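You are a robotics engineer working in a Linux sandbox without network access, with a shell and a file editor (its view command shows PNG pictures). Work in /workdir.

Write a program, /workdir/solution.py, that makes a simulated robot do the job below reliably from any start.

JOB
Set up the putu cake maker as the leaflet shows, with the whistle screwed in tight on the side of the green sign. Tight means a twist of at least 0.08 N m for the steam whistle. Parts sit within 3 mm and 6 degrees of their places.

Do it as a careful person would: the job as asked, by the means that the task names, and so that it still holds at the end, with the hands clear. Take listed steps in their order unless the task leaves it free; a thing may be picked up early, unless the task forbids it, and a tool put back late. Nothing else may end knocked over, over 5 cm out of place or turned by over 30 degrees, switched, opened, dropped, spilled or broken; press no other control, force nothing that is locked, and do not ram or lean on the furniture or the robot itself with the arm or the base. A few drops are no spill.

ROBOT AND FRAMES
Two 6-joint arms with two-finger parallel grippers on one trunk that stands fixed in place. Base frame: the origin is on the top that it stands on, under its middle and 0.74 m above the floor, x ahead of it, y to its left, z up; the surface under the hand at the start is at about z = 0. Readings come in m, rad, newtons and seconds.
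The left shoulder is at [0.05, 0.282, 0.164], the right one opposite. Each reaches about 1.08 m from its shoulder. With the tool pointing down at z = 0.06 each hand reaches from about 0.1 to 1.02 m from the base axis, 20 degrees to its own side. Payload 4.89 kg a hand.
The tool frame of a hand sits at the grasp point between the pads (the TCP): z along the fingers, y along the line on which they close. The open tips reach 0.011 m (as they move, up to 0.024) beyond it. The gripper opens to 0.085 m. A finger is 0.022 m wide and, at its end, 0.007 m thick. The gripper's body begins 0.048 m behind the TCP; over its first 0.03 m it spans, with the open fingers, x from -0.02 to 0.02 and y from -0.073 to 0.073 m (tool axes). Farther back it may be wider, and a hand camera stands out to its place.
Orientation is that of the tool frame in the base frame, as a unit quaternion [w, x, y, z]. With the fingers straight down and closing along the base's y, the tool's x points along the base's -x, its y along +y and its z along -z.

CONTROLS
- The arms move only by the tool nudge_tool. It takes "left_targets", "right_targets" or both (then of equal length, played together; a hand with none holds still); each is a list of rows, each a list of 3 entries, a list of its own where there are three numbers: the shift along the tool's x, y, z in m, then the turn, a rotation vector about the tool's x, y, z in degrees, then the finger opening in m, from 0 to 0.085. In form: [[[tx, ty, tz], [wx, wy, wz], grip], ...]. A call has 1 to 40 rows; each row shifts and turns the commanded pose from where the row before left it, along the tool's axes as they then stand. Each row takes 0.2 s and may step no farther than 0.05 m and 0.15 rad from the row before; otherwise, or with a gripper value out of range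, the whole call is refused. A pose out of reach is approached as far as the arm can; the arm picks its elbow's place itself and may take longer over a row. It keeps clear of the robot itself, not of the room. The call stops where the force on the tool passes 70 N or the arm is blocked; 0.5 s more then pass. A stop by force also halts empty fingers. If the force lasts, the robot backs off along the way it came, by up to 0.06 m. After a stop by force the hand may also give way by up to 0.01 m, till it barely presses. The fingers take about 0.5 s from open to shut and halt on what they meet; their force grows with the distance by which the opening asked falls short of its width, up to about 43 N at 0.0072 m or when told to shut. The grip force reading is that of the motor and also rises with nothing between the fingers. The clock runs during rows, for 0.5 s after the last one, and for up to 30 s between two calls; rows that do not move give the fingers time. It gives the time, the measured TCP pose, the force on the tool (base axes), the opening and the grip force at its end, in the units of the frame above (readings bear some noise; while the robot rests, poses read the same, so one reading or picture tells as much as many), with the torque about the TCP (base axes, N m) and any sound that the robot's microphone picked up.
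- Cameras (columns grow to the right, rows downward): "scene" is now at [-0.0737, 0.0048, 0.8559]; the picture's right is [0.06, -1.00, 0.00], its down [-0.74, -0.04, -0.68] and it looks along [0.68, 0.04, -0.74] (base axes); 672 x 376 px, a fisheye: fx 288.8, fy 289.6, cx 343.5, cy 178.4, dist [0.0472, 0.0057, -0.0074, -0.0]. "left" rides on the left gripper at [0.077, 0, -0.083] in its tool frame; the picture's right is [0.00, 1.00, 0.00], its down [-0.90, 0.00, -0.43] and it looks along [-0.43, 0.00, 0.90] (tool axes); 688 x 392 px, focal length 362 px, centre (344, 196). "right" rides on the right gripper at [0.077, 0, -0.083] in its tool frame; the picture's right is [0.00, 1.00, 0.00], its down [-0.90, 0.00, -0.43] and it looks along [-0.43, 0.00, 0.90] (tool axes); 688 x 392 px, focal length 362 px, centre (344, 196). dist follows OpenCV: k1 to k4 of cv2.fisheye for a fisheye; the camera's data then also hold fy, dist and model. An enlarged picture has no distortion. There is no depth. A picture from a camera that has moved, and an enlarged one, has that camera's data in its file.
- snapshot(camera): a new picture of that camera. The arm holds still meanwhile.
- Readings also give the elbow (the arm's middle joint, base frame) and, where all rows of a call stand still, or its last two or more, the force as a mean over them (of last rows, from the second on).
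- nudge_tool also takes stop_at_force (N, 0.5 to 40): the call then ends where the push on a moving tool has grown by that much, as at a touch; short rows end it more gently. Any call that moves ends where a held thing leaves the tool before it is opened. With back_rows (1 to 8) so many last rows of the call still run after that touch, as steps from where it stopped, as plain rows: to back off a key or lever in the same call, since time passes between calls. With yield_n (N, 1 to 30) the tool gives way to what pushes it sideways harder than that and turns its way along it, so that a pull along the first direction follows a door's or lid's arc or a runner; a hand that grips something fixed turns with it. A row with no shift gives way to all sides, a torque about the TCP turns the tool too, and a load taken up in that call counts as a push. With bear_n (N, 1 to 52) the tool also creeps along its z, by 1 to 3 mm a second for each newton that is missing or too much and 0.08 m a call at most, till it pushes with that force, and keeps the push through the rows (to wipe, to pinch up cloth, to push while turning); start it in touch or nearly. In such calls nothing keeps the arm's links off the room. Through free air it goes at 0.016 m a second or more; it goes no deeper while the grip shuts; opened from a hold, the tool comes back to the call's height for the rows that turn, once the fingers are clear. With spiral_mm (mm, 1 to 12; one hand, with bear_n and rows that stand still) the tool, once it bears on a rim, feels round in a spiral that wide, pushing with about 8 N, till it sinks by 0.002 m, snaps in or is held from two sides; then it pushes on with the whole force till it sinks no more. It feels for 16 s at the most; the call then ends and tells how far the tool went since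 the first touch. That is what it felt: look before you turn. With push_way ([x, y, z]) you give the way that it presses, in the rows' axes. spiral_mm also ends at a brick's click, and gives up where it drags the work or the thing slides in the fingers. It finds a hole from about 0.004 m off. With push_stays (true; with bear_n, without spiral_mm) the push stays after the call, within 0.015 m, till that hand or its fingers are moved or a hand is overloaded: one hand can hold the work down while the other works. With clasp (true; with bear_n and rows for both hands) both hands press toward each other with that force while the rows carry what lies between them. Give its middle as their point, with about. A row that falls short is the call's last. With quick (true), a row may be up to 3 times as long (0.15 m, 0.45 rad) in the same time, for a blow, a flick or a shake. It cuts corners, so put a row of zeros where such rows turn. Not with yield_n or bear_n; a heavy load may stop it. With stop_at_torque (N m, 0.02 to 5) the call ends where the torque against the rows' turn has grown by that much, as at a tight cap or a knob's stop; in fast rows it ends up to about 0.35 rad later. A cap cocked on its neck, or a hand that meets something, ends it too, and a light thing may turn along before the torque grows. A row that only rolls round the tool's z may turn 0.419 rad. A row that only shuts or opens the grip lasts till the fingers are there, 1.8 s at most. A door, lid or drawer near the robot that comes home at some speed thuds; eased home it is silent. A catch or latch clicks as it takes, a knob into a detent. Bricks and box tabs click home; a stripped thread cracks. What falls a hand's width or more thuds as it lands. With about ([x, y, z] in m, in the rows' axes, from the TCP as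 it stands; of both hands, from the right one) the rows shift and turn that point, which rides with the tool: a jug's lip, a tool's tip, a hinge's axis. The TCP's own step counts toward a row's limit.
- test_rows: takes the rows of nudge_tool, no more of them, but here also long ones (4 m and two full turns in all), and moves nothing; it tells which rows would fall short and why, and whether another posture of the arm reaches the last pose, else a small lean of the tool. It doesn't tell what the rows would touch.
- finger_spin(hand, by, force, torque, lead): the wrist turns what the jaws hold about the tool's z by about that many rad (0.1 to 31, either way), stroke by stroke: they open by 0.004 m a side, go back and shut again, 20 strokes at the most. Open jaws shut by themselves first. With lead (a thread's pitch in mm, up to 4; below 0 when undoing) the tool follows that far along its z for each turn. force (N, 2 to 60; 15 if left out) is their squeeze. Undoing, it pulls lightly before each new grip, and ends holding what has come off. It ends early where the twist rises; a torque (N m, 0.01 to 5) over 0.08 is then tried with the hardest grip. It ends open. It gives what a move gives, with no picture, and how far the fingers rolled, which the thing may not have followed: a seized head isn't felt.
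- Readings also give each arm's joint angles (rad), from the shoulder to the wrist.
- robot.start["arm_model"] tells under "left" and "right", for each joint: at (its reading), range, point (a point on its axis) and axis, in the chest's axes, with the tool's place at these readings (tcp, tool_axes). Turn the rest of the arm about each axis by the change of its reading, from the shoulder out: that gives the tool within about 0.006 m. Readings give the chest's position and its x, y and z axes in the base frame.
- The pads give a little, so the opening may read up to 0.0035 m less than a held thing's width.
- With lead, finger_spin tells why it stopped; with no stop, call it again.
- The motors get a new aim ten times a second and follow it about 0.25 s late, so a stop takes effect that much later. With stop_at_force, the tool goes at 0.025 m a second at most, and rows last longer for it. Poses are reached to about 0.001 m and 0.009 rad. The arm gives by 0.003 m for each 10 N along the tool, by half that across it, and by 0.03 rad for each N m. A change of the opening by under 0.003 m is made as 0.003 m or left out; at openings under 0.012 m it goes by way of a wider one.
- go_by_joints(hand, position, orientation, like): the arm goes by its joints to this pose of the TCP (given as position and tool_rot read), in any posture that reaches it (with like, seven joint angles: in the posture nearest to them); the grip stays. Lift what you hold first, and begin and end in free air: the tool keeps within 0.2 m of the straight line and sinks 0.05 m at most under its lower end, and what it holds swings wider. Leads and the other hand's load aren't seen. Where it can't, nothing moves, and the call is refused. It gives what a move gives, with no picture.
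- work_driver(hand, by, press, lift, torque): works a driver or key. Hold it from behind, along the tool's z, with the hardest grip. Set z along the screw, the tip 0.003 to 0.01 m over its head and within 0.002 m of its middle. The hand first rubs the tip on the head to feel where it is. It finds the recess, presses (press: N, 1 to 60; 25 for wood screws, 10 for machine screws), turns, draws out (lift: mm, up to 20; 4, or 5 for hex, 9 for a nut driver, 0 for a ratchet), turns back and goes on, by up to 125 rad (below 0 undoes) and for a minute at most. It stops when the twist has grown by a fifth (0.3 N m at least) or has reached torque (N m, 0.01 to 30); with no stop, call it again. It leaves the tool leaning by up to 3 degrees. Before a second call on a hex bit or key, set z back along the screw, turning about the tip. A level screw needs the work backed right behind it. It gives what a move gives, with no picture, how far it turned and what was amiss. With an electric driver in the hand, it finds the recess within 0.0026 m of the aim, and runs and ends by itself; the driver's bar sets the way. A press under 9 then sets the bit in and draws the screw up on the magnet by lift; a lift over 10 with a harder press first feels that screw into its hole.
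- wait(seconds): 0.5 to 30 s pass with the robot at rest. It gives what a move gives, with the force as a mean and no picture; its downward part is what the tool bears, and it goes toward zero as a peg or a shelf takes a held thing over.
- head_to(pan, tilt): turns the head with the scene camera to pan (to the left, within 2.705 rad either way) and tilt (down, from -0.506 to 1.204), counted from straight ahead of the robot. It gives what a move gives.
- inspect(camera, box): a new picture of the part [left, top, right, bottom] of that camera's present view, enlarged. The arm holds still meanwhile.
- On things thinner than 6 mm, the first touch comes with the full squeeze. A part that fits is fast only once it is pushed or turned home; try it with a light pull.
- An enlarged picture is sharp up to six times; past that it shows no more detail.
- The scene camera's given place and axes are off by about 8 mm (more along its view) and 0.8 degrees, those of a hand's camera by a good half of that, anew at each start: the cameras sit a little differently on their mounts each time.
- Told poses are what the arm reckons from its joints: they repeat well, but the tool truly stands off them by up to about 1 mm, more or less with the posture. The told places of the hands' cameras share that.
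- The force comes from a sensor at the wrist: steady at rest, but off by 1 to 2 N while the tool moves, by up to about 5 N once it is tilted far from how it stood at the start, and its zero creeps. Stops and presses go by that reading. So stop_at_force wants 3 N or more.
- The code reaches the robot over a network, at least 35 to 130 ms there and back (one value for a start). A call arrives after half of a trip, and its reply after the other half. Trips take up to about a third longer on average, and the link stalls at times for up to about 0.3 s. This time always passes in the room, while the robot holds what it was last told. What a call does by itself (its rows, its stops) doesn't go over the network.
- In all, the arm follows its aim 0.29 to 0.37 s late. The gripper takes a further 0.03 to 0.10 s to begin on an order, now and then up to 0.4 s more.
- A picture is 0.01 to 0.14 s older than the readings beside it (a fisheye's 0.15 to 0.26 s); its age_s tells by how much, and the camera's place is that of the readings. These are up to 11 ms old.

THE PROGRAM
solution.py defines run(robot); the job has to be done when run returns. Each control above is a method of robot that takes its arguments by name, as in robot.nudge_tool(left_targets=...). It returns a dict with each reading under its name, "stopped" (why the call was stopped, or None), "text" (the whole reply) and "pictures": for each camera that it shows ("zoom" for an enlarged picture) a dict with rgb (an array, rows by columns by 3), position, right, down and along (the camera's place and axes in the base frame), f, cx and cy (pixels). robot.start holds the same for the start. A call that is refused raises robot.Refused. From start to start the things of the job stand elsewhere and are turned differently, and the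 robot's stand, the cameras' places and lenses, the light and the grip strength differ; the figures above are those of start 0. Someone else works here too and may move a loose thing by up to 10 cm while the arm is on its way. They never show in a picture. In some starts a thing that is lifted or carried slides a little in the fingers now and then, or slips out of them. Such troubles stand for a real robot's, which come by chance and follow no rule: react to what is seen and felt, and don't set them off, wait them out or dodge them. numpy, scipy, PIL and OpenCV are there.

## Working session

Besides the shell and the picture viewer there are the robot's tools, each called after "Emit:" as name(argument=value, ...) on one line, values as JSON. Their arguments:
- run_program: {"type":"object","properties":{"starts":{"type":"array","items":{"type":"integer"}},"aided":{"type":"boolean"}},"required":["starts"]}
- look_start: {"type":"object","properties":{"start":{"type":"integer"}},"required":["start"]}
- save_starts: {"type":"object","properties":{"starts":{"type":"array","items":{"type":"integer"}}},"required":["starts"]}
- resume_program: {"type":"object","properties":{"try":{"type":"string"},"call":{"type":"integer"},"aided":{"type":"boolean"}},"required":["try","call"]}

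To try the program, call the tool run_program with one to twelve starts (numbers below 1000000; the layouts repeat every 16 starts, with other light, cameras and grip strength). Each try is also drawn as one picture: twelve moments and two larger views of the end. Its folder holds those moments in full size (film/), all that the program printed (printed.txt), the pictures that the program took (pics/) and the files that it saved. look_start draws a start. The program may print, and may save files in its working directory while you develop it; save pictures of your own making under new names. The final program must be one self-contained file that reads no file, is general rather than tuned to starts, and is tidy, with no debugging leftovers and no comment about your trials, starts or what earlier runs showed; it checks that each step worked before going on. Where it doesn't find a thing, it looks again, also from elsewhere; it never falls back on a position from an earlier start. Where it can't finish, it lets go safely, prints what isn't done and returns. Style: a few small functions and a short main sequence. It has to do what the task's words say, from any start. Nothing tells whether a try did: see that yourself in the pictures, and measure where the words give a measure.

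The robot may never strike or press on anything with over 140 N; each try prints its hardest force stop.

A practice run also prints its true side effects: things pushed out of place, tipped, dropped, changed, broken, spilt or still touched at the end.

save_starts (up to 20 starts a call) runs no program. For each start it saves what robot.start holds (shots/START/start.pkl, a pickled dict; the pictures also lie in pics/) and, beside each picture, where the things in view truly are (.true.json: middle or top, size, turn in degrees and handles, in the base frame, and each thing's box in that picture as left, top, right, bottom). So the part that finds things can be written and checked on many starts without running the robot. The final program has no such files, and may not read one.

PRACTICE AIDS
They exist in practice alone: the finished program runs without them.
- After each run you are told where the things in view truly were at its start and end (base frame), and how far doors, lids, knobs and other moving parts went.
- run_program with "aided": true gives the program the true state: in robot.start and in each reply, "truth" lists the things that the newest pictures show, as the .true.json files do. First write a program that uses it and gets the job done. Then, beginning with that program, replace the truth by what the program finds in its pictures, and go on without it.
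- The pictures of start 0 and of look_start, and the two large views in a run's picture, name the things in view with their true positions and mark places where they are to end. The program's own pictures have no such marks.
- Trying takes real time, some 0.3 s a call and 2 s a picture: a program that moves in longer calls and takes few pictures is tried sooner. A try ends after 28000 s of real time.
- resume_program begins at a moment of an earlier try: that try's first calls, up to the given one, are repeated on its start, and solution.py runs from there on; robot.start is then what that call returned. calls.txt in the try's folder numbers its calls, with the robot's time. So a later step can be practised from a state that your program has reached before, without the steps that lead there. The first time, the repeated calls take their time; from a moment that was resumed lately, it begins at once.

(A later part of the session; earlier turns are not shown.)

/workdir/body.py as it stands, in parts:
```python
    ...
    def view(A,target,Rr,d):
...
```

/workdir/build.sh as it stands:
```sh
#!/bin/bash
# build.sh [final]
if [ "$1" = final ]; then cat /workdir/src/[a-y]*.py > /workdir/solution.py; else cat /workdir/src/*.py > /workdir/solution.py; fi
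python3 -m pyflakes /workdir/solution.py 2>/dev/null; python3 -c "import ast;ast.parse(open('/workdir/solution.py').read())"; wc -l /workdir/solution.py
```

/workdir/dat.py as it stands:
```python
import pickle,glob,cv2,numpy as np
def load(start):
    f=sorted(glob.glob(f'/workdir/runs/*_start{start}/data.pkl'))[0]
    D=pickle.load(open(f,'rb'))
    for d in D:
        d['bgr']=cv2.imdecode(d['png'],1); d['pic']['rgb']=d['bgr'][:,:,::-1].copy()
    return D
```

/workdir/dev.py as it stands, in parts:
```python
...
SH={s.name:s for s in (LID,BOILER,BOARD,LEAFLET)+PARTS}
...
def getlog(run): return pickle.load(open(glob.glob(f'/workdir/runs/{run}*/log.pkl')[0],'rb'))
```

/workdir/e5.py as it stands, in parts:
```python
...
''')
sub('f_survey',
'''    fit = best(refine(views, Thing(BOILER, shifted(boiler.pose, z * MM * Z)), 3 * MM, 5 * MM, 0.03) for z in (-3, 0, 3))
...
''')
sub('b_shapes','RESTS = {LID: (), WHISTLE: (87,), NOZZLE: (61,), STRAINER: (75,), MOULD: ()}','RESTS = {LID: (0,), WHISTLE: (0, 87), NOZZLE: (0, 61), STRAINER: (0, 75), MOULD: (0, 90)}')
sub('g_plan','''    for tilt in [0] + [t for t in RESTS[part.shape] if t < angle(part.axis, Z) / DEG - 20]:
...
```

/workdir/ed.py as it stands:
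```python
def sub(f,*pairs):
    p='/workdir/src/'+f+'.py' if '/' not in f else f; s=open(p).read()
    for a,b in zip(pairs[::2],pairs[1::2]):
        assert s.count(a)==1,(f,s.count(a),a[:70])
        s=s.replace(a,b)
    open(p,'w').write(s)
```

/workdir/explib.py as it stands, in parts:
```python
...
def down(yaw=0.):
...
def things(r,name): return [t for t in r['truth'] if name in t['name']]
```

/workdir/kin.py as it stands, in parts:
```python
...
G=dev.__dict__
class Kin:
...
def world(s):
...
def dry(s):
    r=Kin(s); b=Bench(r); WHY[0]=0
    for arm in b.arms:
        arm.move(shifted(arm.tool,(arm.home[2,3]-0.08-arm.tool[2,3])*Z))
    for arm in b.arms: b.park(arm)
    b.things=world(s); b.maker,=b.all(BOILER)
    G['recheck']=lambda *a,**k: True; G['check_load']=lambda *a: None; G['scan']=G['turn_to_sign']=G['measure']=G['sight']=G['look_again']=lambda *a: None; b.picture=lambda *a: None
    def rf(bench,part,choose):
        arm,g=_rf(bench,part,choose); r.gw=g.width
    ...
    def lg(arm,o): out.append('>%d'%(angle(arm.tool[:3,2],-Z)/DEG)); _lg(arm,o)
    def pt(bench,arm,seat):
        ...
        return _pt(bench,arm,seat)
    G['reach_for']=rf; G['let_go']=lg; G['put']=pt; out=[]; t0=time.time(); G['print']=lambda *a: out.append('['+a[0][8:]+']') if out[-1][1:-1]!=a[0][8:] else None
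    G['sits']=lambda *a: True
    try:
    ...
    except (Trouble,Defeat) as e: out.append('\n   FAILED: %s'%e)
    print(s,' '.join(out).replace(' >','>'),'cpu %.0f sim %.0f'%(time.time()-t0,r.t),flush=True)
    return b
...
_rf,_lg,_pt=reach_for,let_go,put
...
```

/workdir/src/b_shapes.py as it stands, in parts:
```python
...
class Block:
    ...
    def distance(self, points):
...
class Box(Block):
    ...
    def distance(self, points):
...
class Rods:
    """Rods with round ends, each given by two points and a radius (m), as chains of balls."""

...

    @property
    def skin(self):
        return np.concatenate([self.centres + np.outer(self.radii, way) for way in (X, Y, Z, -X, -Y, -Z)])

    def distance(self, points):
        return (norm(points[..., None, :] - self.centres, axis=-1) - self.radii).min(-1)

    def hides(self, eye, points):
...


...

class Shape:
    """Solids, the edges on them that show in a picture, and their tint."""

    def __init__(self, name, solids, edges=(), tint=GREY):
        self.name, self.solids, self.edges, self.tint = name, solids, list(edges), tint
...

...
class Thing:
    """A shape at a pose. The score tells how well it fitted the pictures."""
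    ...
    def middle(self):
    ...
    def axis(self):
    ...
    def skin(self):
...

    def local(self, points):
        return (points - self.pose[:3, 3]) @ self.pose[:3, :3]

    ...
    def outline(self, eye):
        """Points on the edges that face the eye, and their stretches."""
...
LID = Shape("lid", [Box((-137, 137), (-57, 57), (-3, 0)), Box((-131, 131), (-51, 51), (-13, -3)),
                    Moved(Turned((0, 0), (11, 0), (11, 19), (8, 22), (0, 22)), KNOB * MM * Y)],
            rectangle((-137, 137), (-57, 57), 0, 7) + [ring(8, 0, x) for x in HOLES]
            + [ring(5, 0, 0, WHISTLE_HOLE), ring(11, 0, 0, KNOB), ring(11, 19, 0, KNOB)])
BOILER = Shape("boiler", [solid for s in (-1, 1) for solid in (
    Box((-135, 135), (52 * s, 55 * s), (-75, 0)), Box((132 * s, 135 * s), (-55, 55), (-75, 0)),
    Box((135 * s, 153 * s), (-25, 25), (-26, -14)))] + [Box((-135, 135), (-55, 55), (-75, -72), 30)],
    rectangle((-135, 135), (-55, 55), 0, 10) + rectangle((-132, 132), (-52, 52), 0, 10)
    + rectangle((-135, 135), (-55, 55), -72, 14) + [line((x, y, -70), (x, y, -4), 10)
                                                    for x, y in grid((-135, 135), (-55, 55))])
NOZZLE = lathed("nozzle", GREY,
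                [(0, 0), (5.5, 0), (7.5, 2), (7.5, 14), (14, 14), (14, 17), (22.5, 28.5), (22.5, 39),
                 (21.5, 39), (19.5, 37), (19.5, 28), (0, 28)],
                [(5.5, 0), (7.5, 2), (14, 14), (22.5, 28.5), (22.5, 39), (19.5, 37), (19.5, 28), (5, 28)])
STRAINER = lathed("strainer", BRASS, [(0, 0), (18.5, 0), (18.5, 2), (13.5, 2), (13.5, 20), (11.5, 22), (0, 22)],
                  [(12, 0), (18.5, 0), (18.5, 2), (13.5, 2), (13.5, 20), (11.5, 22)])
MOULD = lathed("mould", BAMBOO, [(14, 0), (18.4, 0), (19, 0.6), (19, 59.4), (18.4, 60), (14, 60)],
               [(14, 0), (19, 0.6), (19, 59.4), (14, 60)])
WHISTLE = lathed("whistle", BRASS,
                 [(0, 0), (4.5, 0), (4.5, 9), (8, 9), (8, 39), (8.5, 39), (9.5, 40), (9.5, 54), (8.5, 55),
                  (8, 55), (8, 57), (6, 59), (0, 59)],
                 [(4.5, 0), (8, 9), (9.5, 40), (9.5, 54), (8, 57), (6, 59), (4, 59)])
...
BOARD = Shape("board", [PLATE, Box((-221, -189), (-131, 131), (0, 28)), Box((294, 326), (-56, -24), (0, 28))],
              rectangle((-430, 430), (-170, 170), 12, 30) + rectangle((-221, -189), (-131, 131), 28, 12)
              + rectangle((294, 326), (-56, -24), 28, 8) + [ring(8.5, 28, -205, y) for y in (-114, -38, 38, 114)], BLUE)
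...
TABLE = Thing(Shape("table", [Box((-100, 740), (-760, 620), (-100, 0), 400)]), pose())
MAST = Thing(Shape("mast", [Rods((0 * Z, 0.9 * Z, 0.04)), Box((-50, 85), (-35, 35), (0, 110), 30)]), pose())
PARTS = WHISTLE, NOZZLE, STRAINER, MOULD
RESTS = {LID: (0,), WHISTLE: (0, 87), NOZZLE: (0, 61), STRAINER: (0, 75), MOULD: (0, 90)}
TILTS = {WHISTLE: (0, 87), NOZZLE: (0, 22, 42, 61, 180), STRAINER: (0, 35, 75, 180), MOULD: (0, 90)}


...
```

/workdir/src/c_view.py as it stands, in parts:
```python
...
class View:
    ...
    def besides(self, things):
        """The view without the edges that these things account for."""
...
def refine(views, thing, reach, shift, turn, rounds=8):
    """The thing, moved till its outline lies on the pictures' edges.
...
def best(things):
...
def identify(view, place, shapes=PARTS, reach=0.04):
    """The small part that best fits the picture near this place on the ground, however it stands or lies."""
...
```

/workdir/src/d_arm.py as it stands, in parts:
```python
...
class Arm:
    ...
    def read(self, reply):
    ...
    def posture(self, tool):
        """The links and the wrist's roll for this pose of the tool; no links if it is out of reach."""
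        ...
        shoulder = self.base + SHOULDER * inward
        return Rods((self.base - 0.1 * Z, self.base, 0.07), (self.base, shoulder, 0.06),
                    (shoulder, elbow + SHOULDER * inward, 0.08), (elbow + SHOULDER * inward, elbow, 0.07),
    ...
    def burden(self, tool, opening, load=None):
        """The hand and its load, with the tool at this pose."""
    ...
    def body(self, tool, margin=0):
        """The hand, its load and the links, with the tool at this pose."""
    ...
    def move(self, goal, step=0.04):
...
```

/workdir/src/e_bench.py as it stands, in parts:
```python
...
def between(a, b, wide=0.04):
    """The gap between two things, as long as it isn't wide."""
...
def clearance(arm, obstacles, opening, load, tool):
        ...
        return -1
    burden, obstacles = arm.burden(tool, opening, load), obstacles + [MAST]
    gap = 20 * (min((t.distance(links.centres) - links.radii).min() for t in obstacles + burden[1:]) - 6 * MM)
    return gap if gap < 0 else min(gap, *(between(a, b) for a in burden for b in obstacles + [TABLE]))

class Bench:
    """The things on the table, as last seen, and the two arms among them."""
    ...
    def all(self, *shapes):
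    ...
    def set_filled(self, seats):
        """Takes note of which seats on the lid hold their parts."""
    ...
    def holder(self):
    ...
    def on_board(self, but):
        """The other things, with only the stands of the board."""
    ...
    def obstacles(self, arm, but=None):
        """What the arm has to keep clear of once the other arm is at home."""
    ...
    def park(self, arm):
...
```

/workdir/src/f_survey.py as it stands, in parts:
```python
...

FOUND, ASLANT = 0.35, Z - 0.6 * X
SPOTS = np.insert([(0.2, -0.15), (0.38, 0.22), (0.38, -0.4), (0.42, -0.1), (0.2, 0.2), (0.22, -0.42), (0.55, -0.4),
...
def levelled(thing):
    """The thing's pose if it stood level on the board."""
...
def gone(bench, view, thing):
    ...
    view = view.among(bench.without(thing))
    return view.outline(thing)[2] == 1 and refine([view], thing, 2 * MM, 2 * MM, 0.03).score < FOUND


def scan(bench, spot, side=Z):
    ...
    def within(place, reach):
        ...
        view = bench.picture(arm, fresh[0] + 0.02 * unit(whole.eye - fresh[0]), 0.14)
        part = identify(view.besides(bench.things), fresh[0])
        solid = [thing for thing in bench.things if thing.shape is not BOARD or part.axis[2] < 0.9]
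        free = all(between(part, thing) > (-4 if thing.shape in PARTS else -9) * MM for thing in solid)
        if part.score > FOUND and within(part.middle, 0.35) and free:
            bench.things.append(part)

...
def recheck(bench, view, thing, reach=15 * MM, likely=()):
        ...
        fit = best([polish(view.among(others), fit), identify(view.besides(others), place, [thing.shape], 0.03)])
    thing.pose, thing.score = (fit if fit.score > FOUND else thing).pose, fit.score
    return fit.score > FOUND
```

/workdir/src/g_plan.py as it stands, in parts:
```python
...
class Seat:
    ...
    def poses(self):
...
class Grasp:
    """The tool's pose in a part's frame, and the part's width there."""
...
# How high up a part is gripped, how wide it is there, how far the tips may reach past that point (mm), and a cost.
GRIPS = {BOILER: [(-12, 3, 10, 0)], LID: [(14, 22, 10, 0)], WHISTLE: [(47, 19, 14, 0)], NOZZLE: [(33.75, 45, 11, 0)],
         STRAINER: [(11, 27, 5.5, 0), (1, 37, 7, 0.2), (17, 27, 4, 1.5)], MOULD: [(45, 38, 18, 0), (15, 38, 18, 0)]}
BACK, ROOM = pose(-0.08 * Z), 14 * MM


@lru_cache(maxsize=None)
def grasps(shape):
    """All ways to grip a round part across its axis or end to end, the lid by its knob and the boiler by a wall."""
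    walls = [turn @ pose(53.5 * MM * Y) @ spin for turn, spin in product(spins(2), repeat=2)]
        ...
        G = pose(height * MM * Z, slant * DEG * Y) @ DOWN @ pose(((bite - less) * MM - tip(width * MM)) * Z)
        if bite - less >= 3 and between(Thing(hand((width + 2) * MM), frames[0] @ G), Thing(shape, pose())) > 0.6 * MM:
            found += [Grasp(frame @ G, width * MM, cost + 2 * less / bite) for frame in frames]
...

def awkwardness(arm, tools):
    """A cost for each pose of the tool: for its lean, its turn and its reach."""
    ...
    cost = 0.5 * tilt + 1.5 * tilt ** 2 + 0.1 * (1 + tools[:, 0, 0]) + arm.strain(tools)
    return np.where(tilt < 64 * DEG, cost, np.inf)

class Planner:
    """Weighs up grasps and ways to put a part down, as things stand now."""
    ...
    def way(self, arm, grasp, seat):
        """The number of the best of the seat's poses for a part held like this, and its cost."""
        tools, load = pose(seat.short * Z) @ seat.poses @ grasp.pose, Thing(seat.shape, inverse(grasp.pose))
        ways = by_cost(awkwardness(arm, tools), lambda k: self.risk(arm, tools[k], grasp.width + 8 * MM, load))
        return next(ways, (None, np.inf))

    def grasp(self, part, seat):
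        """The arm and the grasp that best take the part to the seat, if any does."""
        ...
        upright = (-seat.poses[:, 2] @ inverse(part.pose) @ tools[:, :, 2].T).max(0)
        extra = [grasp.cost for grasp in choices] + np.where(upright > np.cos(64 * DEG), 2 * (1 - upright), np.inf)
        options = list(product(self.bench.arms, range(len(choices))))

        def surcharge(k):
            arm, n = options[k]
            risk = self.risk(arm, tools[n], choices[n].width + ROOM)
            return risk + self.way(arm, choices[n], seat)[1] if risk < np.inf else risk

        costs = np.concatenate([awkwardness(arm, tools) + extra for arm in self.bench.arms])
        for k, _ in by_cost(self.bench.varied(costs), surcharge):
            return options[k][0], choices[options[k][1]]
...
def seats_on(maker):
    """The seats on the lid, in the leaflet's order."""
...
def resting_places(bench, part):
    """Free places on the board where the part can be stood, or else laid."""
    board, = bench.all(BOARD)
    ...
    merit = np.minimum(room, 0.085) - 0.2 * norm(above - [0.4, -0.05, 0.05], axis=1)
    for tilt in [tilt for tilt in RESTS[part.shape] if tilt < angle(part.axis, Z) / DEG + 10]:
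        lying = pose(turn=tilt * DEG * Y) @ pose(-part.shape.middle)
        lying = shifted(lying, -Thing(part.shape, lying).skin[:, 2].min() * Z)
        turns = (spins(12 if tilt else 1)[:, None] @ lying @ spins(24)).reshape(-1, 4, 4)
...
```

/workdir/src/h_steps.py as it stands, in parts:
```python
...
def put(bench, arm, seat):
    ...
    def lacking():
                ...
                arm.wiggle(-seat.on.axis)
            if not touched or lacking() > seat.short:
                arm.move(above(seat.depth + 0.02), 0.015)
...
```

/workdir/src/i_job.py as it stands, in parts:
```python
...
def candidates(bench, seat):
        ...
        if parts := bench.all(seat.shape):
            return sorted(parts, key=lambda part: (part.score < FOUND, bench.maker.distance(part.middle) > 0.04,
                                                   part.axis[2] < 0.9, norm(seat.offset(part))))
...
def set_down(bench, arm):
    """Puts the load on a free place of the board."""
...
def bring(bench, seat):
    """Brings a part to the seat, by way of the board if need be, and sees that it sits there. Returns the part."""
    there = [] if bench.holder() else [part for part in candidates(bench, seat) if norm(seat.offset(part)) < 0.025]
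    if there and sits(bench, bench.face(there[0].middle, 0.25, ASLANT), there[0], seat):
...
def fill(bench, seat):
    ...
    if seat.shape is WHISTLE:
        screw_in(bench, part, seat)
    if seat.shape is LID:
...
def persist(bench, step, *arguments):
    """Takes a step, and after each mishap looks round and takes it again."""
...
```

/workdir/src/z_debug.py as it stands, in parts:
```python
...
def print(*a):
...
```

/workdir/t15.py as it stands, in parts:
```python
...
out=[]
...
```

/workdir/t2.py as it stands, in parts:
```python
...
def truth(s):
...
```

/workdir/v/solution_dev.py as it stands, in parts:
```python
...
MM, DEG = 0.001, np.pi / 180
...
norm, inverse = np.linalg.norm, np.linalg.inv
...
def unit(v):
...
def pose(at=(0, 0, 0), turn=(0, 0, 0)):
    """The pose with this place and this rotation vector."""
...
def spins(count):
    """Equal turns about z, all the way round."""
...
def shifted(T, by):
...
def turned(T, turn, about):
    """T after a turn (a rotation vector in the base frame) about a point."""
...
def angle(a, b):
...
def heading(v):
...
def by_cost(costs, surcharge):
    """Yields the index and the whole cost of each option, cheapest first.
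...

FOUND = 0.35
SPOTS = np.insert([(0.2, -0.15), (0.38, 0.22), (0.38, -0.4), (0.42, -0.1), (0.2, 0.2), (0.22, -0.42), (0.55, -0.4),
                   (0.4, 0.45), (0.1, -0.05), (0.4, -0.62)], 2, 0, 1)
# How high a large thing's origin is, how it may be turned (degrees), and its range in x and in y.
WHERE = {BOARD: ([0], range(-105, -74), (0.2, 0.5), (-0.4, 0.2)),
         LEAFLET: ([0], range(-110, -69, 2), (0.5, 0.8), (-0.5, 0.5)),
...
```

```bash
cd /workdir && cp -r src old/src_ctx8a && cat > e.py <<'EOF'
from ed import sub
sub('b_shapes',
'''RESTS = {LID: (0,), WHISTLE: (0, 87), NOZZLE: (0, 61), STRAINER: (0, 75), MOULD: (0, 90)}
TILTS = {WHISTLE: (0, 87), NOZZLE: (0, 22, 42, 61, 180), STRAINER: (0, 35, 75, 180), MOULD: (0, 90)}
''','''# Tilts in degrees: of parts that lie flat, at which parts are looked for, and at which they may be put down.
LYING = {WHISTLE: 87, NOZZLE: 61, MOULD: 90}
TILTS = {WHISTLE: (0, 87), NOZZLE: (0, 22, 42, 61, 180), STRAINER: (0, 35, 75, 180), MOULD: (0, 90)}
RESTS = {LID: (0,), WHISTLE: (0, 87), NOZZLE: (0, 61, 100), STRAINER: (0, 43, 50, 57), MOULD: (0, 90)}
''',
'''    def local(self, points):
        return (points - self.pose[:3, 3])''','''    @property
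    def credible(self):
        """Whether it fitted well enough. A lying whistle has only faint edges across it, so it needs less."""
        return self.score > (0.22 if self.shape is WHISTLE and self.axis[2] < 0.3 else FOUND)

    def local(self, points):
        return (points - self.pose[:3, 3])''',
'''

class Shape:
''','''FOUND = 0.35


class Shape:
''')
sub('d_arm','''Rods((self.base - 0.1 * Z, self.base, 0.07)''','''Rods((self.base - 0.08 * Z, self.base, 0.07)''')
sub('e_bench','''arm.burden(tool, opening, load), obstacles + [MAST]''','''arm.burden(tool, opening, load), obstacles + [MAST, TABLE]''',
'''for a in burden for b in obstacles + [TABLE]))''','''for a in burden for b in obstacles))''')
sub('f_survey','''FOUND, ASLANT = 0.35, Z - 0.6 * X''','''ASLANT = Z - 0.6 * X''',
'''    return view.outline(thing)[2] == 1 and refine([view], thing, 2 * MM, 2 * MM, 0.03).score < FOUND
''','''    return view.outline(thing)[2] == 1 and not refine([view], thing, 2 * MM, 2 * MM, 0.03).credible


def settled(view, part, things):
    """If the part lies flat on the table, the board or the lid, that tells its tilt and its distance best."""
    error = LYING.get(part.shape, 360) * DEG - angle(part.axis, Z)
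    flat = Thing(part.shape, turned(part.pose, error * unit(np.cross(Z, part.axis)), part.middle))
    tops = [12 * MM] + [thing.pose[2, 3] for thing in things if LID.solids[0] in thing.shape.solids]
    floor = max([z for z in tops for t in things if t.distance(np.r_[part.middle[:2], z - MM]) < 0], default=0)
    sunk, ray = floor - flat.skin[:, 2].min(), view.eye - part.middle
    if abs(error) < 8 * DEG and -4 * MM < sunk < 15 * MM:
        return Thing(part.shape, shifted(flat.pose, sunk * ray / ray[2]), part.score)
    return part
''',
'''        part = identify(view.besides(bench.things), fresh[0])
        solid = [thing for thing in bench.things if thing.shape is not BOARD or part.axis[2] < 0.9]
        free = all(between(part, thing) > (-4 if thing.shape in PARTS else -9) * MM for thing in solid)
        if part.score > FOUND and within(part.middle, 0.35) and free:
''','''        part = settled(view, identify(view.besides(bench.things), fresh[0]), bench.things)
        solid = [thing for thing in bench.things if thing.shape is not BOARD or part.axis[2] < 0.9]
        free = all(between(part, t) > (-4 if t.shape in PARTS or part.score < FOUND else -9) * MM for t in solid)
        if part.credible and within(part.middle, 0.35) and free:
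''',
'''    thing.pose, thing.score = (fit if fit.score > FOUND else thing).pose, fit.score
    return fit.score > FOUND''','''    thing.pose, thing.score = (settled(view, fit, others) if fit.credible else thing).pose, fit.score
    return fit.credible''')
sub('g_plan','''GRIPS = {BOILER: [(-12, 3, 10, 0)], LID: [(14, 22, 10, 0)], WHISTLE: [(47, 19, 14, 0)], NOZZLE: [(33.75, 45, 11, 0)],
         STRAINER: [(11, 27, 5.5, 0), (1, 37, 7, 0.2), (17, 27, 4, 1.5)], MOULD: [(45, 38, 18, 0), (15, 38, 18, 0)]}
BACK, ROOM = pose(-0.08 * Z), 14 * MM
''','''GRIPS = {BOILER: [(-12, 3, 10, 0)],
         LID: [(14, 22, 10, 0)],
         WHISTLE: [(47, 19, 14, 0), (43, 19, 5, 1.4), (22, 16, 5, 2)],
         NOZZLE: [(33.75, 45, 11, 0), (4, 15, 4, 3)],
         STRAINER: [(11, 27, 5.5, 0), (1, 37, 7, 0.2), (17, 27, 4, 1.5)],
         MOULD: [(45, 38, 18, 0), (15, 38, 18, 0)]}
BACK, ROOM, MOST_LEAN = pose(-0.08 * Z), 14 * MM, 72 * DEG
''','''if bite - less >= 3 and''','''if bite - less > 2 and''',
'''tilt < 64 * DEG''','''tilt < MOST_LEAN''','''np.cos(64 * DEG)''','''np.cos(MOST_LEAN)''',
'''"""Free places on the board where the part can be stood, or else laid."""''','''"""Ways to put the part on a free place of the board, the most upright first."""''',
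'''    for tilt in [tilt for tilt in RESTS[part.shape] if tilt < angle(part.axis, Z) / DEG + 10]:
''','''    now = angle(part.axis, Z) / DEG
    for tilt in [tilt for tilt in RESTS[part.shape] if tilt < now + 10] + [now]:
''')
sub('i_job','''(part.score < FOUND, bench.maker''','''(not part.credible, part.score < FOUND, bench.maker''')
EOF
python3 e.py && ./build.sh && sed -n 150,160p src/b_shapes.py; grep -n "FOUND = " -B4 -A4 src/b_shapes.py
```

```text
1634 /workdir/solution.py


class Shape:
    """Solids, the edges on them that show in a picture, and their tint."""

    def __init__(self, name, solids, edges=(), tint=GREY):
        self.name, self.solids, self.edges, self.tint = name, solids, list(edges), tint
        self.skin = np.concatenate([solid.skin for solid in solids])
        self.middle = (self.skin.min(0) + self.skin.max(0)) / 2
        self.radius = norm(self.skin - self.middle, axis=1).max()
        self.core = self.middle + 0.85 * (np.random.default_rng(0).choice(self.skin, 40) - self.middle)
145-
146-
147-# Tints are ranges of the logarithm of red over blue.
148-BLUE, GREY, BAMBOO, BRASS, MIXED = (-4, -0.25), (-0.25, 0.28), (0.2, 0.95), (0.55, 4), (-4, 4)
149:FOUND = 0.35
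150-
151-
152-class Shape:
153-    """Solids, the edges on them that show in a picture, and their tint."""
```

```bash
cd /workdir && cat > e.py <<'EOF'
from ed import sub
sub('i_job','''(not part.credible, part.score < FOUND, bench.maker''','''(-min(part.score, FOUND), bench.maker''')
EOF
python3 e.py; cat > t39.py <<'EOF'
# kinematic test of recovering dropped parts: t39.py name tilt count
from kin import *
import kin
shape=SH[sys.argv[1]]; tilt=float(sys.argv[2]); rng=np.random.default_rng(int(sys.argv[4]) if len(sys.argv)>4 else 0)
def lay(shape,xy,tilt,yaw,floor):
    T=pose(turn=yaw*Z)@pose(turn=tilt*DEG*Y)@pose(-shape.middle)
    return shifted(T,np.r_[xy,floor-Thing(shape,T).skin[:,2].min()])
for n in range(int(sys.argv[3])):
    s=int(rng.choice([0,1,2,3,5,6,8,9,11,13,15])); r=Kin(s); b=Bench(r); kin.WHY[0]=1
    for arm in b.arms: arm.move(shifted(arm.tool,(arm.home[2,3]-0.08-arm.tool[2,3])*Z))
    for arm in b.arms: b.park(arm)
    b.things=world(s); b.maker,=b.all(BOILER); b.things.remove(b.all(LID)[0]); b.maker.pose=levelled(b.maker)@pose(3*MM*Z)@spins(2)[rng.integers(2)]
    seats=seats_on(b.maker); k={WHISTLE:0,NOZZLE:1,STRAINER:5,MOULD:9}[shape]+(0 if shape is WHISTLE else int(rng.integers(4)))
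    b.set_filled(seats[:k]); src=b.all(shape)[0].middle
    b.things=[t for t in b.things if t.shape not in PARTS[:PARTS.index(shape)+1]]
    board,=b.all(BOARD)
    while True:
        u=rng.uniform(); xy=(u*src+(1-u)*b.maker.pose[:3,3])[:2]+rng.normal(0,.06,2)
        floor=.090 if b.maker.distance(np.r_[xy,.089])<0 else .012 if board.distance(np.r_[xy,.011])<0 else 0
        w=Thing(shape,lay(shape,xy,tilt,rng.uniform(0,7),floor+.2*MM),1)
        if min(between(w,t) for t in b.things+[MAST]+b.arms[0].body(b.arms[0].tool)+b.arms[1].body(b.arms[1].tool))>0 and xy[0]>.05: break
    near=min((round(between(w,t,.1)*1e3),t.shape.name) for t in b.on_board(None)+[MAST] if floor<.05 or t is not b.maker)
    b.things.append(w); out=[]
    def rc(bench,view,t,*a):
        return True
    G['recheck']=rc; G['check_load']=G['scan']=G['sight']=G['look_again']=G['screw_in']=lambda *a: None; b.picture=lambda *a: None; G['sits']=lambda *a: True
    def rf(bench,part,choose):
        arm,g=kin._rf(bench,part,choose); r.gw=g.width
        out.append('%s(t%d l%d w%d c%.1f)'%(arm.side[0].upper(),round(angle(part.axis,Z)/DEG),round(angle(arm.tool[:3,2],-Z)/DEG),g.width*1e3,g.cost)); return arm,g
    def lg(arm,o): out.append('>%d'%round(angle(arm.tool[:3,2],-Z)/DEG)); kin._lg(arm,o)
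    def pt(bench,arm,seat):
        p=kin._pt(bench,arm,seat)
        if p and not seat.depth:
            t=angle(p.axis,Z)/DEG; out.append('REST%d'%round(t))
            t={STRAINER:0 if t<58 else 180,NOZZLE:0 if t<10 else 61 if t<120 else 180}.get(shape,t)
            p.pose=lay(shape,p.middle[:2],t,heading(p.axis),.012); p.score=1
        return p
    G['reach_for']=rf; G['let_go']=lg; G['put']=pt; t0=time.time(); G['print']=lambda *a: out.append('['+a[0][8:]+']') if not out or out[-1][1:-1]!=a[0][8:] else None
    where=(w.middle*1e3).round()
    try: persist(b,fill,seats[k])
    except Defeat as e: out.append('FAILED')
    print(s,where,near,' '.join(out)[:230],'cpu %.0f'%(time.time()-t0),flush=True)
EOF
export OMP_NUM_THREADS=1; (timeout 560 python3 t39.py whistle 87 24 > k0.txt 2>&1 &) ; timeout 280 python3 t39.py strainer 180 10; timeout 270 python3 t39.py nozzle 180 10; cat k0.txt
```

```text
13 [443.  97.  23.] (44, 'stands') L(t180 l0 w37 c0.2) >0 REST180 R(t180 l0 w37 c0.2) >0 REST180 R(t180 l0 w37 c0.2) >0 REST180 R(t180 l0 w37 c0.2) >0 REST180 R(t180 l0 w37 c0.2) >0 REST180 [no arm gets the strainer to its place.] R(t180 l0 w37 c0.2) >0 REST180 R(t cpu 146
2 [ 109. -180.   11.] (63, 'maker') R(t180 l15 w37 c0.2) >15 REST180 R(t180 l0 w37 c0.2) >0 REST180 R(t180 l0 w37 c0.2) >0 REST180 R(t180 l0 w37 c0.2) >0 REST180 R(t180 l0 w37 c0.2) >0 REST180 [no arm gets the strainer to its place.] R(t180 l0 w37 c0.2) >0 REST180 R cpu 125
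13 [279.  41. 110.] (100, 'leaflet') R(t180 l15 w45 c1.1) >65 REST100 R(t61 l33 w45 c0.0) >30 cpu 48
2 [ 109. -180.   20.] (59, 'maker') R(t180 l15 w45 c1.1) >65 REST100 L(t61 l31 w45 c0.0) >30 cpu 18
13 [247. 130.  32.] (6, 'stands') L(t180 l45 w15 c3.0) >37 REST100 R(t61 l31 w45 c0.0) >30 cpu 26
13 [209.  93.  32.] (15, 'maker') L(t180 l15 w45 c1.1) >65 REST100 R(t61 l31 w45 c0.0) >30 cpu 26
13 [215. 102.  32.] (14, 'maker') R(t180 l15 w45 c1.1) >65 REST100 R(t61 l33 w45 c0.0) >30 cpu 23
3 [324. -14. 110.] (81, 'stands') L(t180 l60 w45 c0.0) >59 REST61 R(t61 l31 w45 c0.0) >30 cpu 13
3 [251. -43. 110.] (100, 'leaflet') R(t180 l15 w45 c1.1) >66 REST100 L(t61 l33 w45 c0.0) >30 cpu 37
2 [ 257. -111.  110.] (100, 'leaflet') R(t180 l15 w45 c1.1) >65 REST100 L(t61 l31 w45 c0.0) >30 cpu 33
8 [247. 209.  32.] (10, 'stands') R(t180 l45 w15 c3.0) >35 REST100 L(t61 l33 w45 c0.0) >30 cpu 23
2 [215. 175.  32.] (46, 'strainer') L(t180 l15 w45 c1.1) >65 REST100 R(t61 l31 w45 c0.0) >30 cpu 21
13 [ 367. -259.   21.] (56, 'stands') R(t87 l3 w19 c0.9) >3 REST87 R(t87 l27 w16 c2.0) >60 cpu 7
8 [ 303. -152.   21.] (59, 'maker') L(t87 l57 w19 c1.4) >30 cpu 11
0 [ 330. -332.   21.] (14, 'mould') R(t87 l57 w19 c1.4) >30 cpu 7
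11 [ 302. -403.   21.] (3, 'stands') R(t87 l18 w19 c0.9) >18 REST87 L(t87 l27 w16 c2.0) >60 cpu 11
13 [ 289. -240.   21.] (48, 'mould') R(t87 l3 w19 c1.4) >3 REST87 R(t87 l27 w16 c2.0) [there is no place for the whistle.] FAILED cpu 15
9 [ 378. -396.   21.] (49, 'stands') R(t87 l3 w19 c0.9) >3 REST87 R(t87 l27 w19 c1.4) >60 cpu 11
9 [ 247. -166.   21.] (24, 'maker') R(t87 l15 w16 c3.0) >3 REST87 R(t87 l42 w19 c1.4) >45 cpu 30
9 [285. -52.  21.] (0, 'maker') [there is no way to grip a whistle.] FAILED cpu 222
11 [ 220. -417.   21.] (6, 'mould') [there is no way to grip a whistle.] FAILED cpu 55
15 [ 300. -256.   99.] (100, 'leaflet') R(t87 l58 w19 c0.9) >30 cpu 13
2 [ 376. -351.   21.] (47, 'mould') R(t87 l57 w19 c1.4) >30 cpu 7
0 [ 406. -358.   21.] (37, 'mould') R(t87 l27 w19 c1.4) >60 cpu 3
0 [ 207. -325.   21.] (14, 'maker') [there is no way to grip a whistle.] FAILED cpu 111
1 [ 265. -421.   21.] (35, 'maker') R(t87 l30 w59 c3.0) >3 REST87 L(t87 l42 w19 c1.4) >45 cpu 17
```

```bash
cd /workdir && cat k0.txt | tail -n +15; cat > t40.py <<'EOF'
from kin import *
import kin
def lay(shape,xy,tilt,yaw,floor):
    T=pose(turn=yaw*Z)@pose(turn=tilt*DEG*Y)@pose(-shape.middle)
    return shifted(T,np.r_[xy,floor-Thing(shape,T).skin[:,2].min()])
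def worst(a,obs,T,op,load=None):
    links,roll=a.posture(T)
    if links is None: return (-99,'reach')
    bur=a.burden(T,op,load)
    c=[(round(((t.distance(links.centres)-links.radii).min()*20-.12)*1e3,1),'link%d-'%(t.distance(links.centres)-links.radii).argmin()+t.shape.name) for t in obs+[MAST,TABLE]]+[(round(between(x,o)*1e3,1),x.shape.name+'-'+o.shape.name) for x in bur for o in obs+[MAST,TABLE]]
    return min(c)+(round(roll,1),)
if __name__=='__main__':
    r=Kin(2); b=Bench(r); b.things=[t for t in world(2) if t.shape not in (WHISTLE,NOZZLE,STRAINER,LID)]
    w=Thing(STRAINER,lay(STRAINER,(.4,-.05),180,0,.012),1); b.things.append(w); P=Planner(b,w)
    print(sorted({(round(g.width*1e3),round(angle(g.pose[:3,2],-Z)/DEG),round(g.cost,1)) for g in grasps(STRAINER)}))
    for g in grasps(STRAINER):
        T=w.pose@g.pose
        if 55<angle(T[:3,2],-Z)/DEG<72 and g.cost<.3 and round(heading(T[:3,2])/DEG)%90==0:
            print(round(heading(T[:3,2])/DEG),g.width,'camera up' if T[2,0]>0 else 'camera down',[worst(a,P.obstacles[a],T,g.width+ROOM) for a in b.arms])
EOF
OMP_NUM_THREADS=1 python3 t40.py
```

```text
[(27, 0, 0.0), (27, 0, 0.9), (27, 0, 1.5), (27, 15, 0.0), (27, 15, 0.9), (27, 15, 1.5), (27, 30, 0.9), (27, 30, 1.5), (27, 45, 0.9), (27, 45, 1.5), (27, 60, 1.5), (27, 75, 1.5), (27, 90, 1.5), (37, 0, 0.2), (37, 0, 0.9), (37, 15, 0.2), (37, 15, 0.9), (37, 30, 0.2), (37, 30, 0.9), (37, 45, 0.2), (37, 45, 0.9), (37, 60, 0.2), (37, 60, 0.9), (37, 75, 0.2), (37, 75, 0.9), (37, 90, 0.2), (37, 90, 0.9), (37, 105, 0.2), (37, 105, 0.9), (37, 120, 0.2), (37, 120, 0.9), (37, 135, 0.2), (37, 135, 0.9), (37, 150, 0.2), (37, 150, 0.9), (37, 165, 0.2), (37, 165, 0.9), (37, 180, 0.2), (37, 180, 0.9)]
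180 0.037 camera up [(np.float64(-924.7), 'link41-leaflet', np.float64(-0.3)), (np.float64(-924.7), 'link41-leaflet', np.float64(0.2))]
90 0.037 camera up [(np.float64(10.5), 'hand-board', np.float64(0.3)), (np.float64(10.5), 'hand-board', np.float64(1.6))]
0 0.037 camera up [(np.float64(-336.9), 'link45-boiler', np.float64(2.4)), (np.float64(-1141.5), 'link35-boiler', np.float64(-2.6))]
-90 0.037 camera up [(np.float64(10.5), 'hand-board', np.float64(-2.1)), (np.float64(10.5), 'hand-board', np.float64(-0.4))]
0 0.037 camera down [(np.float64(-336.9), 'link45-boiler', np.float64(-0.7)), (np.float64(-1141.5), 'link35-boiler', np.float64(0.6))]
-90 0.037 camera down [(np.float64(-24.7), 'hand-board', np.float64(1.0)), (np.float64(-24.7), 'hand-board', np.float64(2.7))]
-180 0.037 camera down [(np.float64(-924.7), 'link41-leaflet', np.float64(2.9)), (np.float64(-924.7), 'link41-leaflet', np.float64(-2.9))]
90 0.037 camera down [(np.float64(-13.1), 'hand-table', np.float64(-2.8)), (np.float64(-13.1), 'hand-table', np.float64(-1.5))]
```

```bash
cd /workdir && python3 - <<'EOF'
from dev import *
L=getlog('031_start60')
for p in range(134,148):
    print(p,L[p]['call'],[(np.round(np.array(t['centre'])*1e3).astype(int).tolist(),t['tilt']) for t in L[p]['truth'] if 'strainer' in t['name'] and t['centre'][2]<.1])
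EOF
sed -n 268,289p runs/031_start60/log.txt; python3 - <<'EOF'
import sys; sys.path.insert(0,'/workdir')
from t2 import *
for s in range(16):
    print(s,[(t['name'][-10:],t['tilt'],np.round(np.array(t['centre'])*1e3).astype(int).tolist()) for t in truth(s) if 'strainer' in t['name'] and t['tilt']>2])
EOF
```

```text
134 454 [([313, 25, 23], 180)]
135 457 [([313, 25, 23], 180)]
136 460 [([313, 25, 23], 180), ([394, -50, 58], 0)]
137 469 [([313, 25, 23], 180), ([395, -49, 23], 0)]
138 477 [([415, -109, 67], 74), ([395, -49, 23], 0)]
139 488 [([419, -136, 23], 180), ([395, -49, 23], 0)]
140 496 [([419, -136, 23], 180)]
141 503 [([419, -136, 23], 180)]
142 506 [([419, -136, 23], 180)]
143 511 [([419, -136, 23], 180)]
144 514 [([419, -136, 23], 180)]
145 515 [([419, -136, 23], 180)]
146 520 [([419, -136, 23], 180)]
147 528 [([394, -48, 68], 76)]
c443 t902 p132 recheck True strainer [339.1 344.   22.8] tilt 0 yaw -0.0 score 0.64 moved [ 0.8 -0.7  0.4] 0.3 deg err [ 0.1 -0.  -0.2] (true tilt 0)
c446 t907 p132 reached left lean 15 grasp [ 4.8  0.  28.8] slant 15 w 0.027
c448 t910 p132 took strainer grip 26.7 -> 26.7
c451 t914 p133 sight maker [201.2 -44.6  75. ] tilt 0 yaw 81.8 score 0.58 moved [-0.2 -0.3 -0.1] 0.4 deg err [ 0.3  0.3 -1.5] (true tilt 0)
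c451 t914 p133 load strainer [ 2.082e+02 -1.000e-01  1.585e+02] tilt 0 yaw 6.7 score 0.60 slid [-0.3  1.   0.3] 0.1 deg err [ 0.2 -0.1 -0.5] (true tilt 0)
c454 t917 p134 sight maker [201.4 -44.7  75. ] tilt 0 yaw 81.8 score 0.58 moved [ 0.2 -0.  -0. ] 0.1 deg err [ 0.5  0.3 -1.5] (true tilt 0)
c454 t917 p134 load strainer [208.2  -1.9 160.4] tilt 0 yaw 6.7 score 0.58 slid [ 0.  -0.  -0.1] 0.2 deg err [ 0.2  0.1 -0.6] (true tilt 0)
c457 t920 p135 sight maker [201.4 -44.7  75. ] tilt 0 yaw 81.8 score 0.58 moved [ 0. -0. -0.] 0.1 deg err [ 0.5  0.2 -1.5] (true tilt 0)
c457 t920 p135 load strainer [208.3  -1.9 160.4] tilt 0 yaw 6.7 score 0.57 slid [-0. -0.  0.] 0.0 deg err [ 0.3  0.1 -0.6] (true tilt 0)
c457 t920 p135 put strainer  [44.  0. 14.] None
c460 t928 p136 load strainer [393.9 -48.9  57.1] tilt 1 yaw 105.1 score 0.58 slid [-0.2  0.   0.3] 0.3 deg err [-0.1  1.1 -0.9] (true tilt 0)
c464 t933 p136    feel went [ 0.1  0.8 -5.1] short of goal [0.3 0.6 4.3] [-0.8  0.7  1.5]
c466 t936 p136 put strainer REST [20. 60. 12.] [ 0.3  0.7 -0.8]
c469 t949 p137 identify [307.  20.  14.] -> strainer [312.8  25.5  22.7] tilt 179 yaw 180.0 score 0.43 err [-0.2  0.5 -0.3] (true tilt 180)
c469 t949 p137 recheck True strainer [312.8  25.5  22.7] tilt 179 yaw -179.9 score 0.44 moved [-0.2  0.1 -3.1] 2.8 deg err [-0.2  0.5 -0.3] (true tilt 180)
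c472 t953 p137 reached left lean 61 grasp [-9.8  9.8 -7. ] slant 120 w 0.037
c474 t956 p137 took strainer grip 37.0 -> 37.0
c474 t956 p137 put strainer  [44.  0. 14.] None
c474 t956 p137 put strainer REST [80. 80. 12.] None
c477 t964 p138 load strainer [ 415.3 -110.3   66.5] tilt 76 yaw -13.9 score 0.39 slid [-0.8 -0.7  1.9] 0.5 deg err [ 0.3 -1.3 -0.5] (true tilt 74)
c481 t969 p138    feel went [ 0.   0.1 -4.4] short of goal [-0.1  0.4  4.5] [-1.1  1.   1.9]
c483 t972 p138 put strainer REST [80. 80. 12.] [-0.   0.4 -0.4]
0 [('s strainer', 39, [171, 80, 20])]
1 []
2 []
3 []
4 []
5 []
6 []
7 []
8 []
9 []
10 []
11 []
12 []
13 []
14 []
15 [('s strainer', 31, [155, 239, 19])]
```

```bash
cd /workdir && cat > e.py <<'EOF'
s=open('t39.py').read()
s=s.replace("    b.things.append(w); out=[]\n","    b.things.append(w); out=[]\n    if len(sys.argv)>5 and n!=int(sys.argv[5]): continue\n")
s+='''    if len(sys.argv)>5 and (arm:=b.holder()):
        from t40 import worst
        g=Grasp(inverse(arm.load.pose),arm.grip); print('grip',arm.grip,arm.side,'dead ends',len(b.dead_ends))
        for seat in [seats[k],*resting_places(b,arm.held)]:
            tools=pose(seat.short*Z)@seat.poses@g.pose; c=awkwardness(arm,tools); P=Planner(b)
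            print(seat.place,np.isfinite(c).sum(),P.way(arm,g,seat),[worst(arm,P.obstacles[arm],tools[i],arm.grip) for i in np.argsort(c)[:3]])
'''
open('t39.py','w').write(s)
EOF
python3 e.py; OMP_NUM_THREADS=1 python3 t39.py whistle 87 24 0 4 | sed 's/np.float64//g'
```

```text
13 [ 289. -240.   21.] (48, 'mould') R(t87 l3 w19 c1.4) >3 REST87 R(t87 l27 w16 c2.0) [there is no place for the whistle.] FAILED cpu 13
grip 0.016 right dead ends 0
[ 0.    -0.04  -0.009] 24 (18, (2.85099192532056)) [((-1177.9), 'link44-mast', (1.4)), ((-1488.4), 'link43-mast', (1.9)), ((-245.6), 'link44-mast', (0.9))]
[0.02  0.06  0.012] 24 (None, inf) [((-1063.7), 'link34-maker', (0.6)), ((-598.9), 'link32-maker', (1.0)), ((-365.5), 'link45-maker', (1.5))]
[0.02  0.06  0.012] 24 (None, inf) [((-1063.7), 'link34-maker', (0.6)), ((-598.9), 'link32-maker', (1.0)), ((-365.5), 'link45-maker', (1.5))]
```

```bash
cd /workdir && cat > e.py <<'EOF'
from ed import sub
sub('b_shapes',
'''# Tilts in degrees: of parts that lie flat, at which parts are looked for, and at which they may be put down.
''','''# Tilts in degrees: of parts that lie flat, and at which parts are looked for.
''','''RESTS = {LID: (0,), WHISTLE: (0, 87), NOZZLE: (0, 61, 100), STRAINER: (0, 43, 50, 57), MOULD: (0, 90)}
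''','')
sub('g_plan','''BACK, ROOM, MOST_LEAN = pose(-0.08 * Z), 14 * MM, 72 * DEG
''','''# How a part that can't be stood up may be put down: its tilt (degrees) and its height (mm). From there it settles.
RESTS = {WHISTLE: [(87, 0)], NOZZLE: [(61, 0), (100, 0)], STRAINER: [(45, 42), (57, 48)], MOULD: [(90, 0)], LID: []}
BACK, ROOM, MOST_LEAN = pose(-0.08 * Z), 14 * MM, 64 * DEG
''',
'''def awkwardness(arm, tools):''','''def awkwardness(arm, tools, most=MOST_LEAN):''','''tilt < MOST_LEAN''','''tilt < most''',
'''        ways = by_cost(awkwardness(arm, tools), lambda k: self.risk(arm, tools[k], grasp.width + 8 * MM, load))
        return next(ways, (None, np.inf))
''','''
        def surcharge(k):
            risk = self.risk(arm, tools[k], grasp.width + 8 * MM, load)
            return max(risk, self.risk(arm, tools[k], grasp.width)) if risk < np.inf else risk

        return next(by_cost(awkwardness(arm, tools), surcharge), (None, np.inf))
''',
'''        costs = np.concatenate([awkwardness(arm, tools) + extra for arm in self.bench.arms])''',
'''        most = 80 * DEG if part.shape is STRAINER and part.axis[2] < 0 else MOST_LEAN
        costs = np.concatenate([awkwardness(arm, tools, most) + extra for arm in self.bench.arms])''',
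'''    now = angle(part.axis, Z) / DEG
    for tilt in [tilt for tilt in RESTS[part.shape] if tilt < now + 10] + [now]:
''','''    for tilt, height in [(0, 0), *RESTS[part.shape], (angle(part.axis, Z) / DEG, 0)]:
''','''shifted(lying, -Thing(part.shape, lying).skin[:, 2].min() * Z)''','''shifted(lying, (height * MM - Thing(part.shape, lying).skin[:, 2].min()) * Z)''')
sub('h_steps','''            if not touched or lacking() > seat.short:''','''            if lacking() > seat.short or not (touched or seat.on.shape is BOARD):''')
sub('i_job','''    there = [] if bench.holder() else''','''    if bench.holder() and bench.mishaps % 3 == 2:
        set_down(bench, bench.holder())
    there = [] if bench.holder() else''')
EOF
python3 e.py; ./build.sh; export OMP_NUM_THREADS=1; (timeout 560 python3 t39.py whistle 87 30 1 > k0.txt 2>&1 &) ; timeout 380 python3 t39.py strainer 180 10; timeout 170 python3 t39.py nozzle 61 10; cat k0.txt
```

```text
1641 /workdir/solution.py
13 [443.  97.  23.] (44, 'stands') L(t180 l75 w37 c0.2) >60 REST45 R(t0 l0 w27 c0.0) >0 cpu 3
2 [ 109. -180.   11.] (63, 'maker') R(t180 l75 w37 c0.2) >60 REST45 R(t0 l0 w27 c0.0) >0 cpu 3
13 [337. 140.  23.] (4, 'stands') L(t180 l0 w37 c0.2) >0 REST180 R(t180 l75 w37 c0.2) >60 REST45 R(t0 l0 w27 c0.0) >0 cpu 5
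13 [386.  73.  23.] (44, 'maker') R(t180 l75 w37 c0.2) >60 REST45 R(t0 l0 w27 c0.0) >0 cpu 3
0 [ 287. -109.   23.] (7, 'maker') R(t180 l75 w37 c0.9) >60 REST45 R(t0 l0 w27 c0.0) >0 cpu 3
3 [ 192. -101.   23.] (10, 'maker') R(t180 l15 w37 c0.2) >15 REST180 R(t180 l75 w37 c0.2) >60 REST45 R(t0 l0 w27 c0.0) >0 cpu 11
13 [399. 115.  23.] (26, 'stands') R(t180 l75 w37 c0.2) >60 REST45 R(t0 l0 w27 c0.0) >0 cpu 3
2 [111.  -6.  11.] (7, 'mast') R(t180 l0 w37 c0.2) >0 REST180 R(t180 l75 w37 c0.2) >60 REST45 R(t0 l0 w27 c0.0) >0 cpu 11
5 [248. 120.  23.] (10, 'stands') L(t180 l75 w37 c0.2) >48 REST57 R(t0 l0 w27 c0.0) >0 cpu 4
15 [181. 128.  23.] (33, 'stands') L(t180 l75 w37 c0.2) >60 REST45 R(t0 l0 w27 c0.0) >0 cpu 3
13 [279.  41. 105.] (100, 'leaflet') L(t61 l31 w45 c0.0) >30 cpu 21
2 [ 109. -180.   15.] (58, 'maker') [there is no way to grip a nozzle.] FAILED cpu 48
13 [247. 130.  27.] (5, 'stands') L(t61 l61 w45 c1.1) >0 cpu 11
6 [ 252. -274.   99.] (100, 'leaflet') R(t87 l3 w19 c0.9) >3 REST87 L(t87 l27 w16 c3.0) >60 cpu 9
0 [ 278. -236.   99.] (100, 'leaflet') R(t87 l3 w19 c0.9) >3 REST87 L(t87 l42 w19 c1.4) >45 cpu 15
13 [ 131. -448.    9.] (100, 'leaflet') [there is no way to grip a whistle.] FAILED cpu 25
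15 [227. -95.  21.] (6, 'maker') R(t87 l3 w16 c2.0) >3 REST87 R(t87 l42 w19 c1.4) >45 cpu 17
6 [ 327. -328.   21.] (3, 'maker') [there is no way to grip a whistle.] FAILED cpu 93
13 [ 237. -150.   99.] (100, 'leaflet') R(t87 l50 w19 c1.4) >60 cpu 7
11 [ 286. -385.   21.] (9, 'stands') R(t87 l42 w19 c1.4) >45 cpu 3
0 [ 261. -330.   21.] (33, 'maker') R(t87 l27 w19 c1.4) >60 cpu 7
9 [ 202. -303.   21.] (8, 'mould') R(t87 l30 w59 c3.0) >3 REST87 L(t87 l42 w19 c1.4) >45 cpu 19
6 [ 334. -475.   21.] (4, 'stands') R(t87 l12 w19 c1.4) >12 REST87 R(t87 l27 w16 c2.0) >60 cpu 17
```

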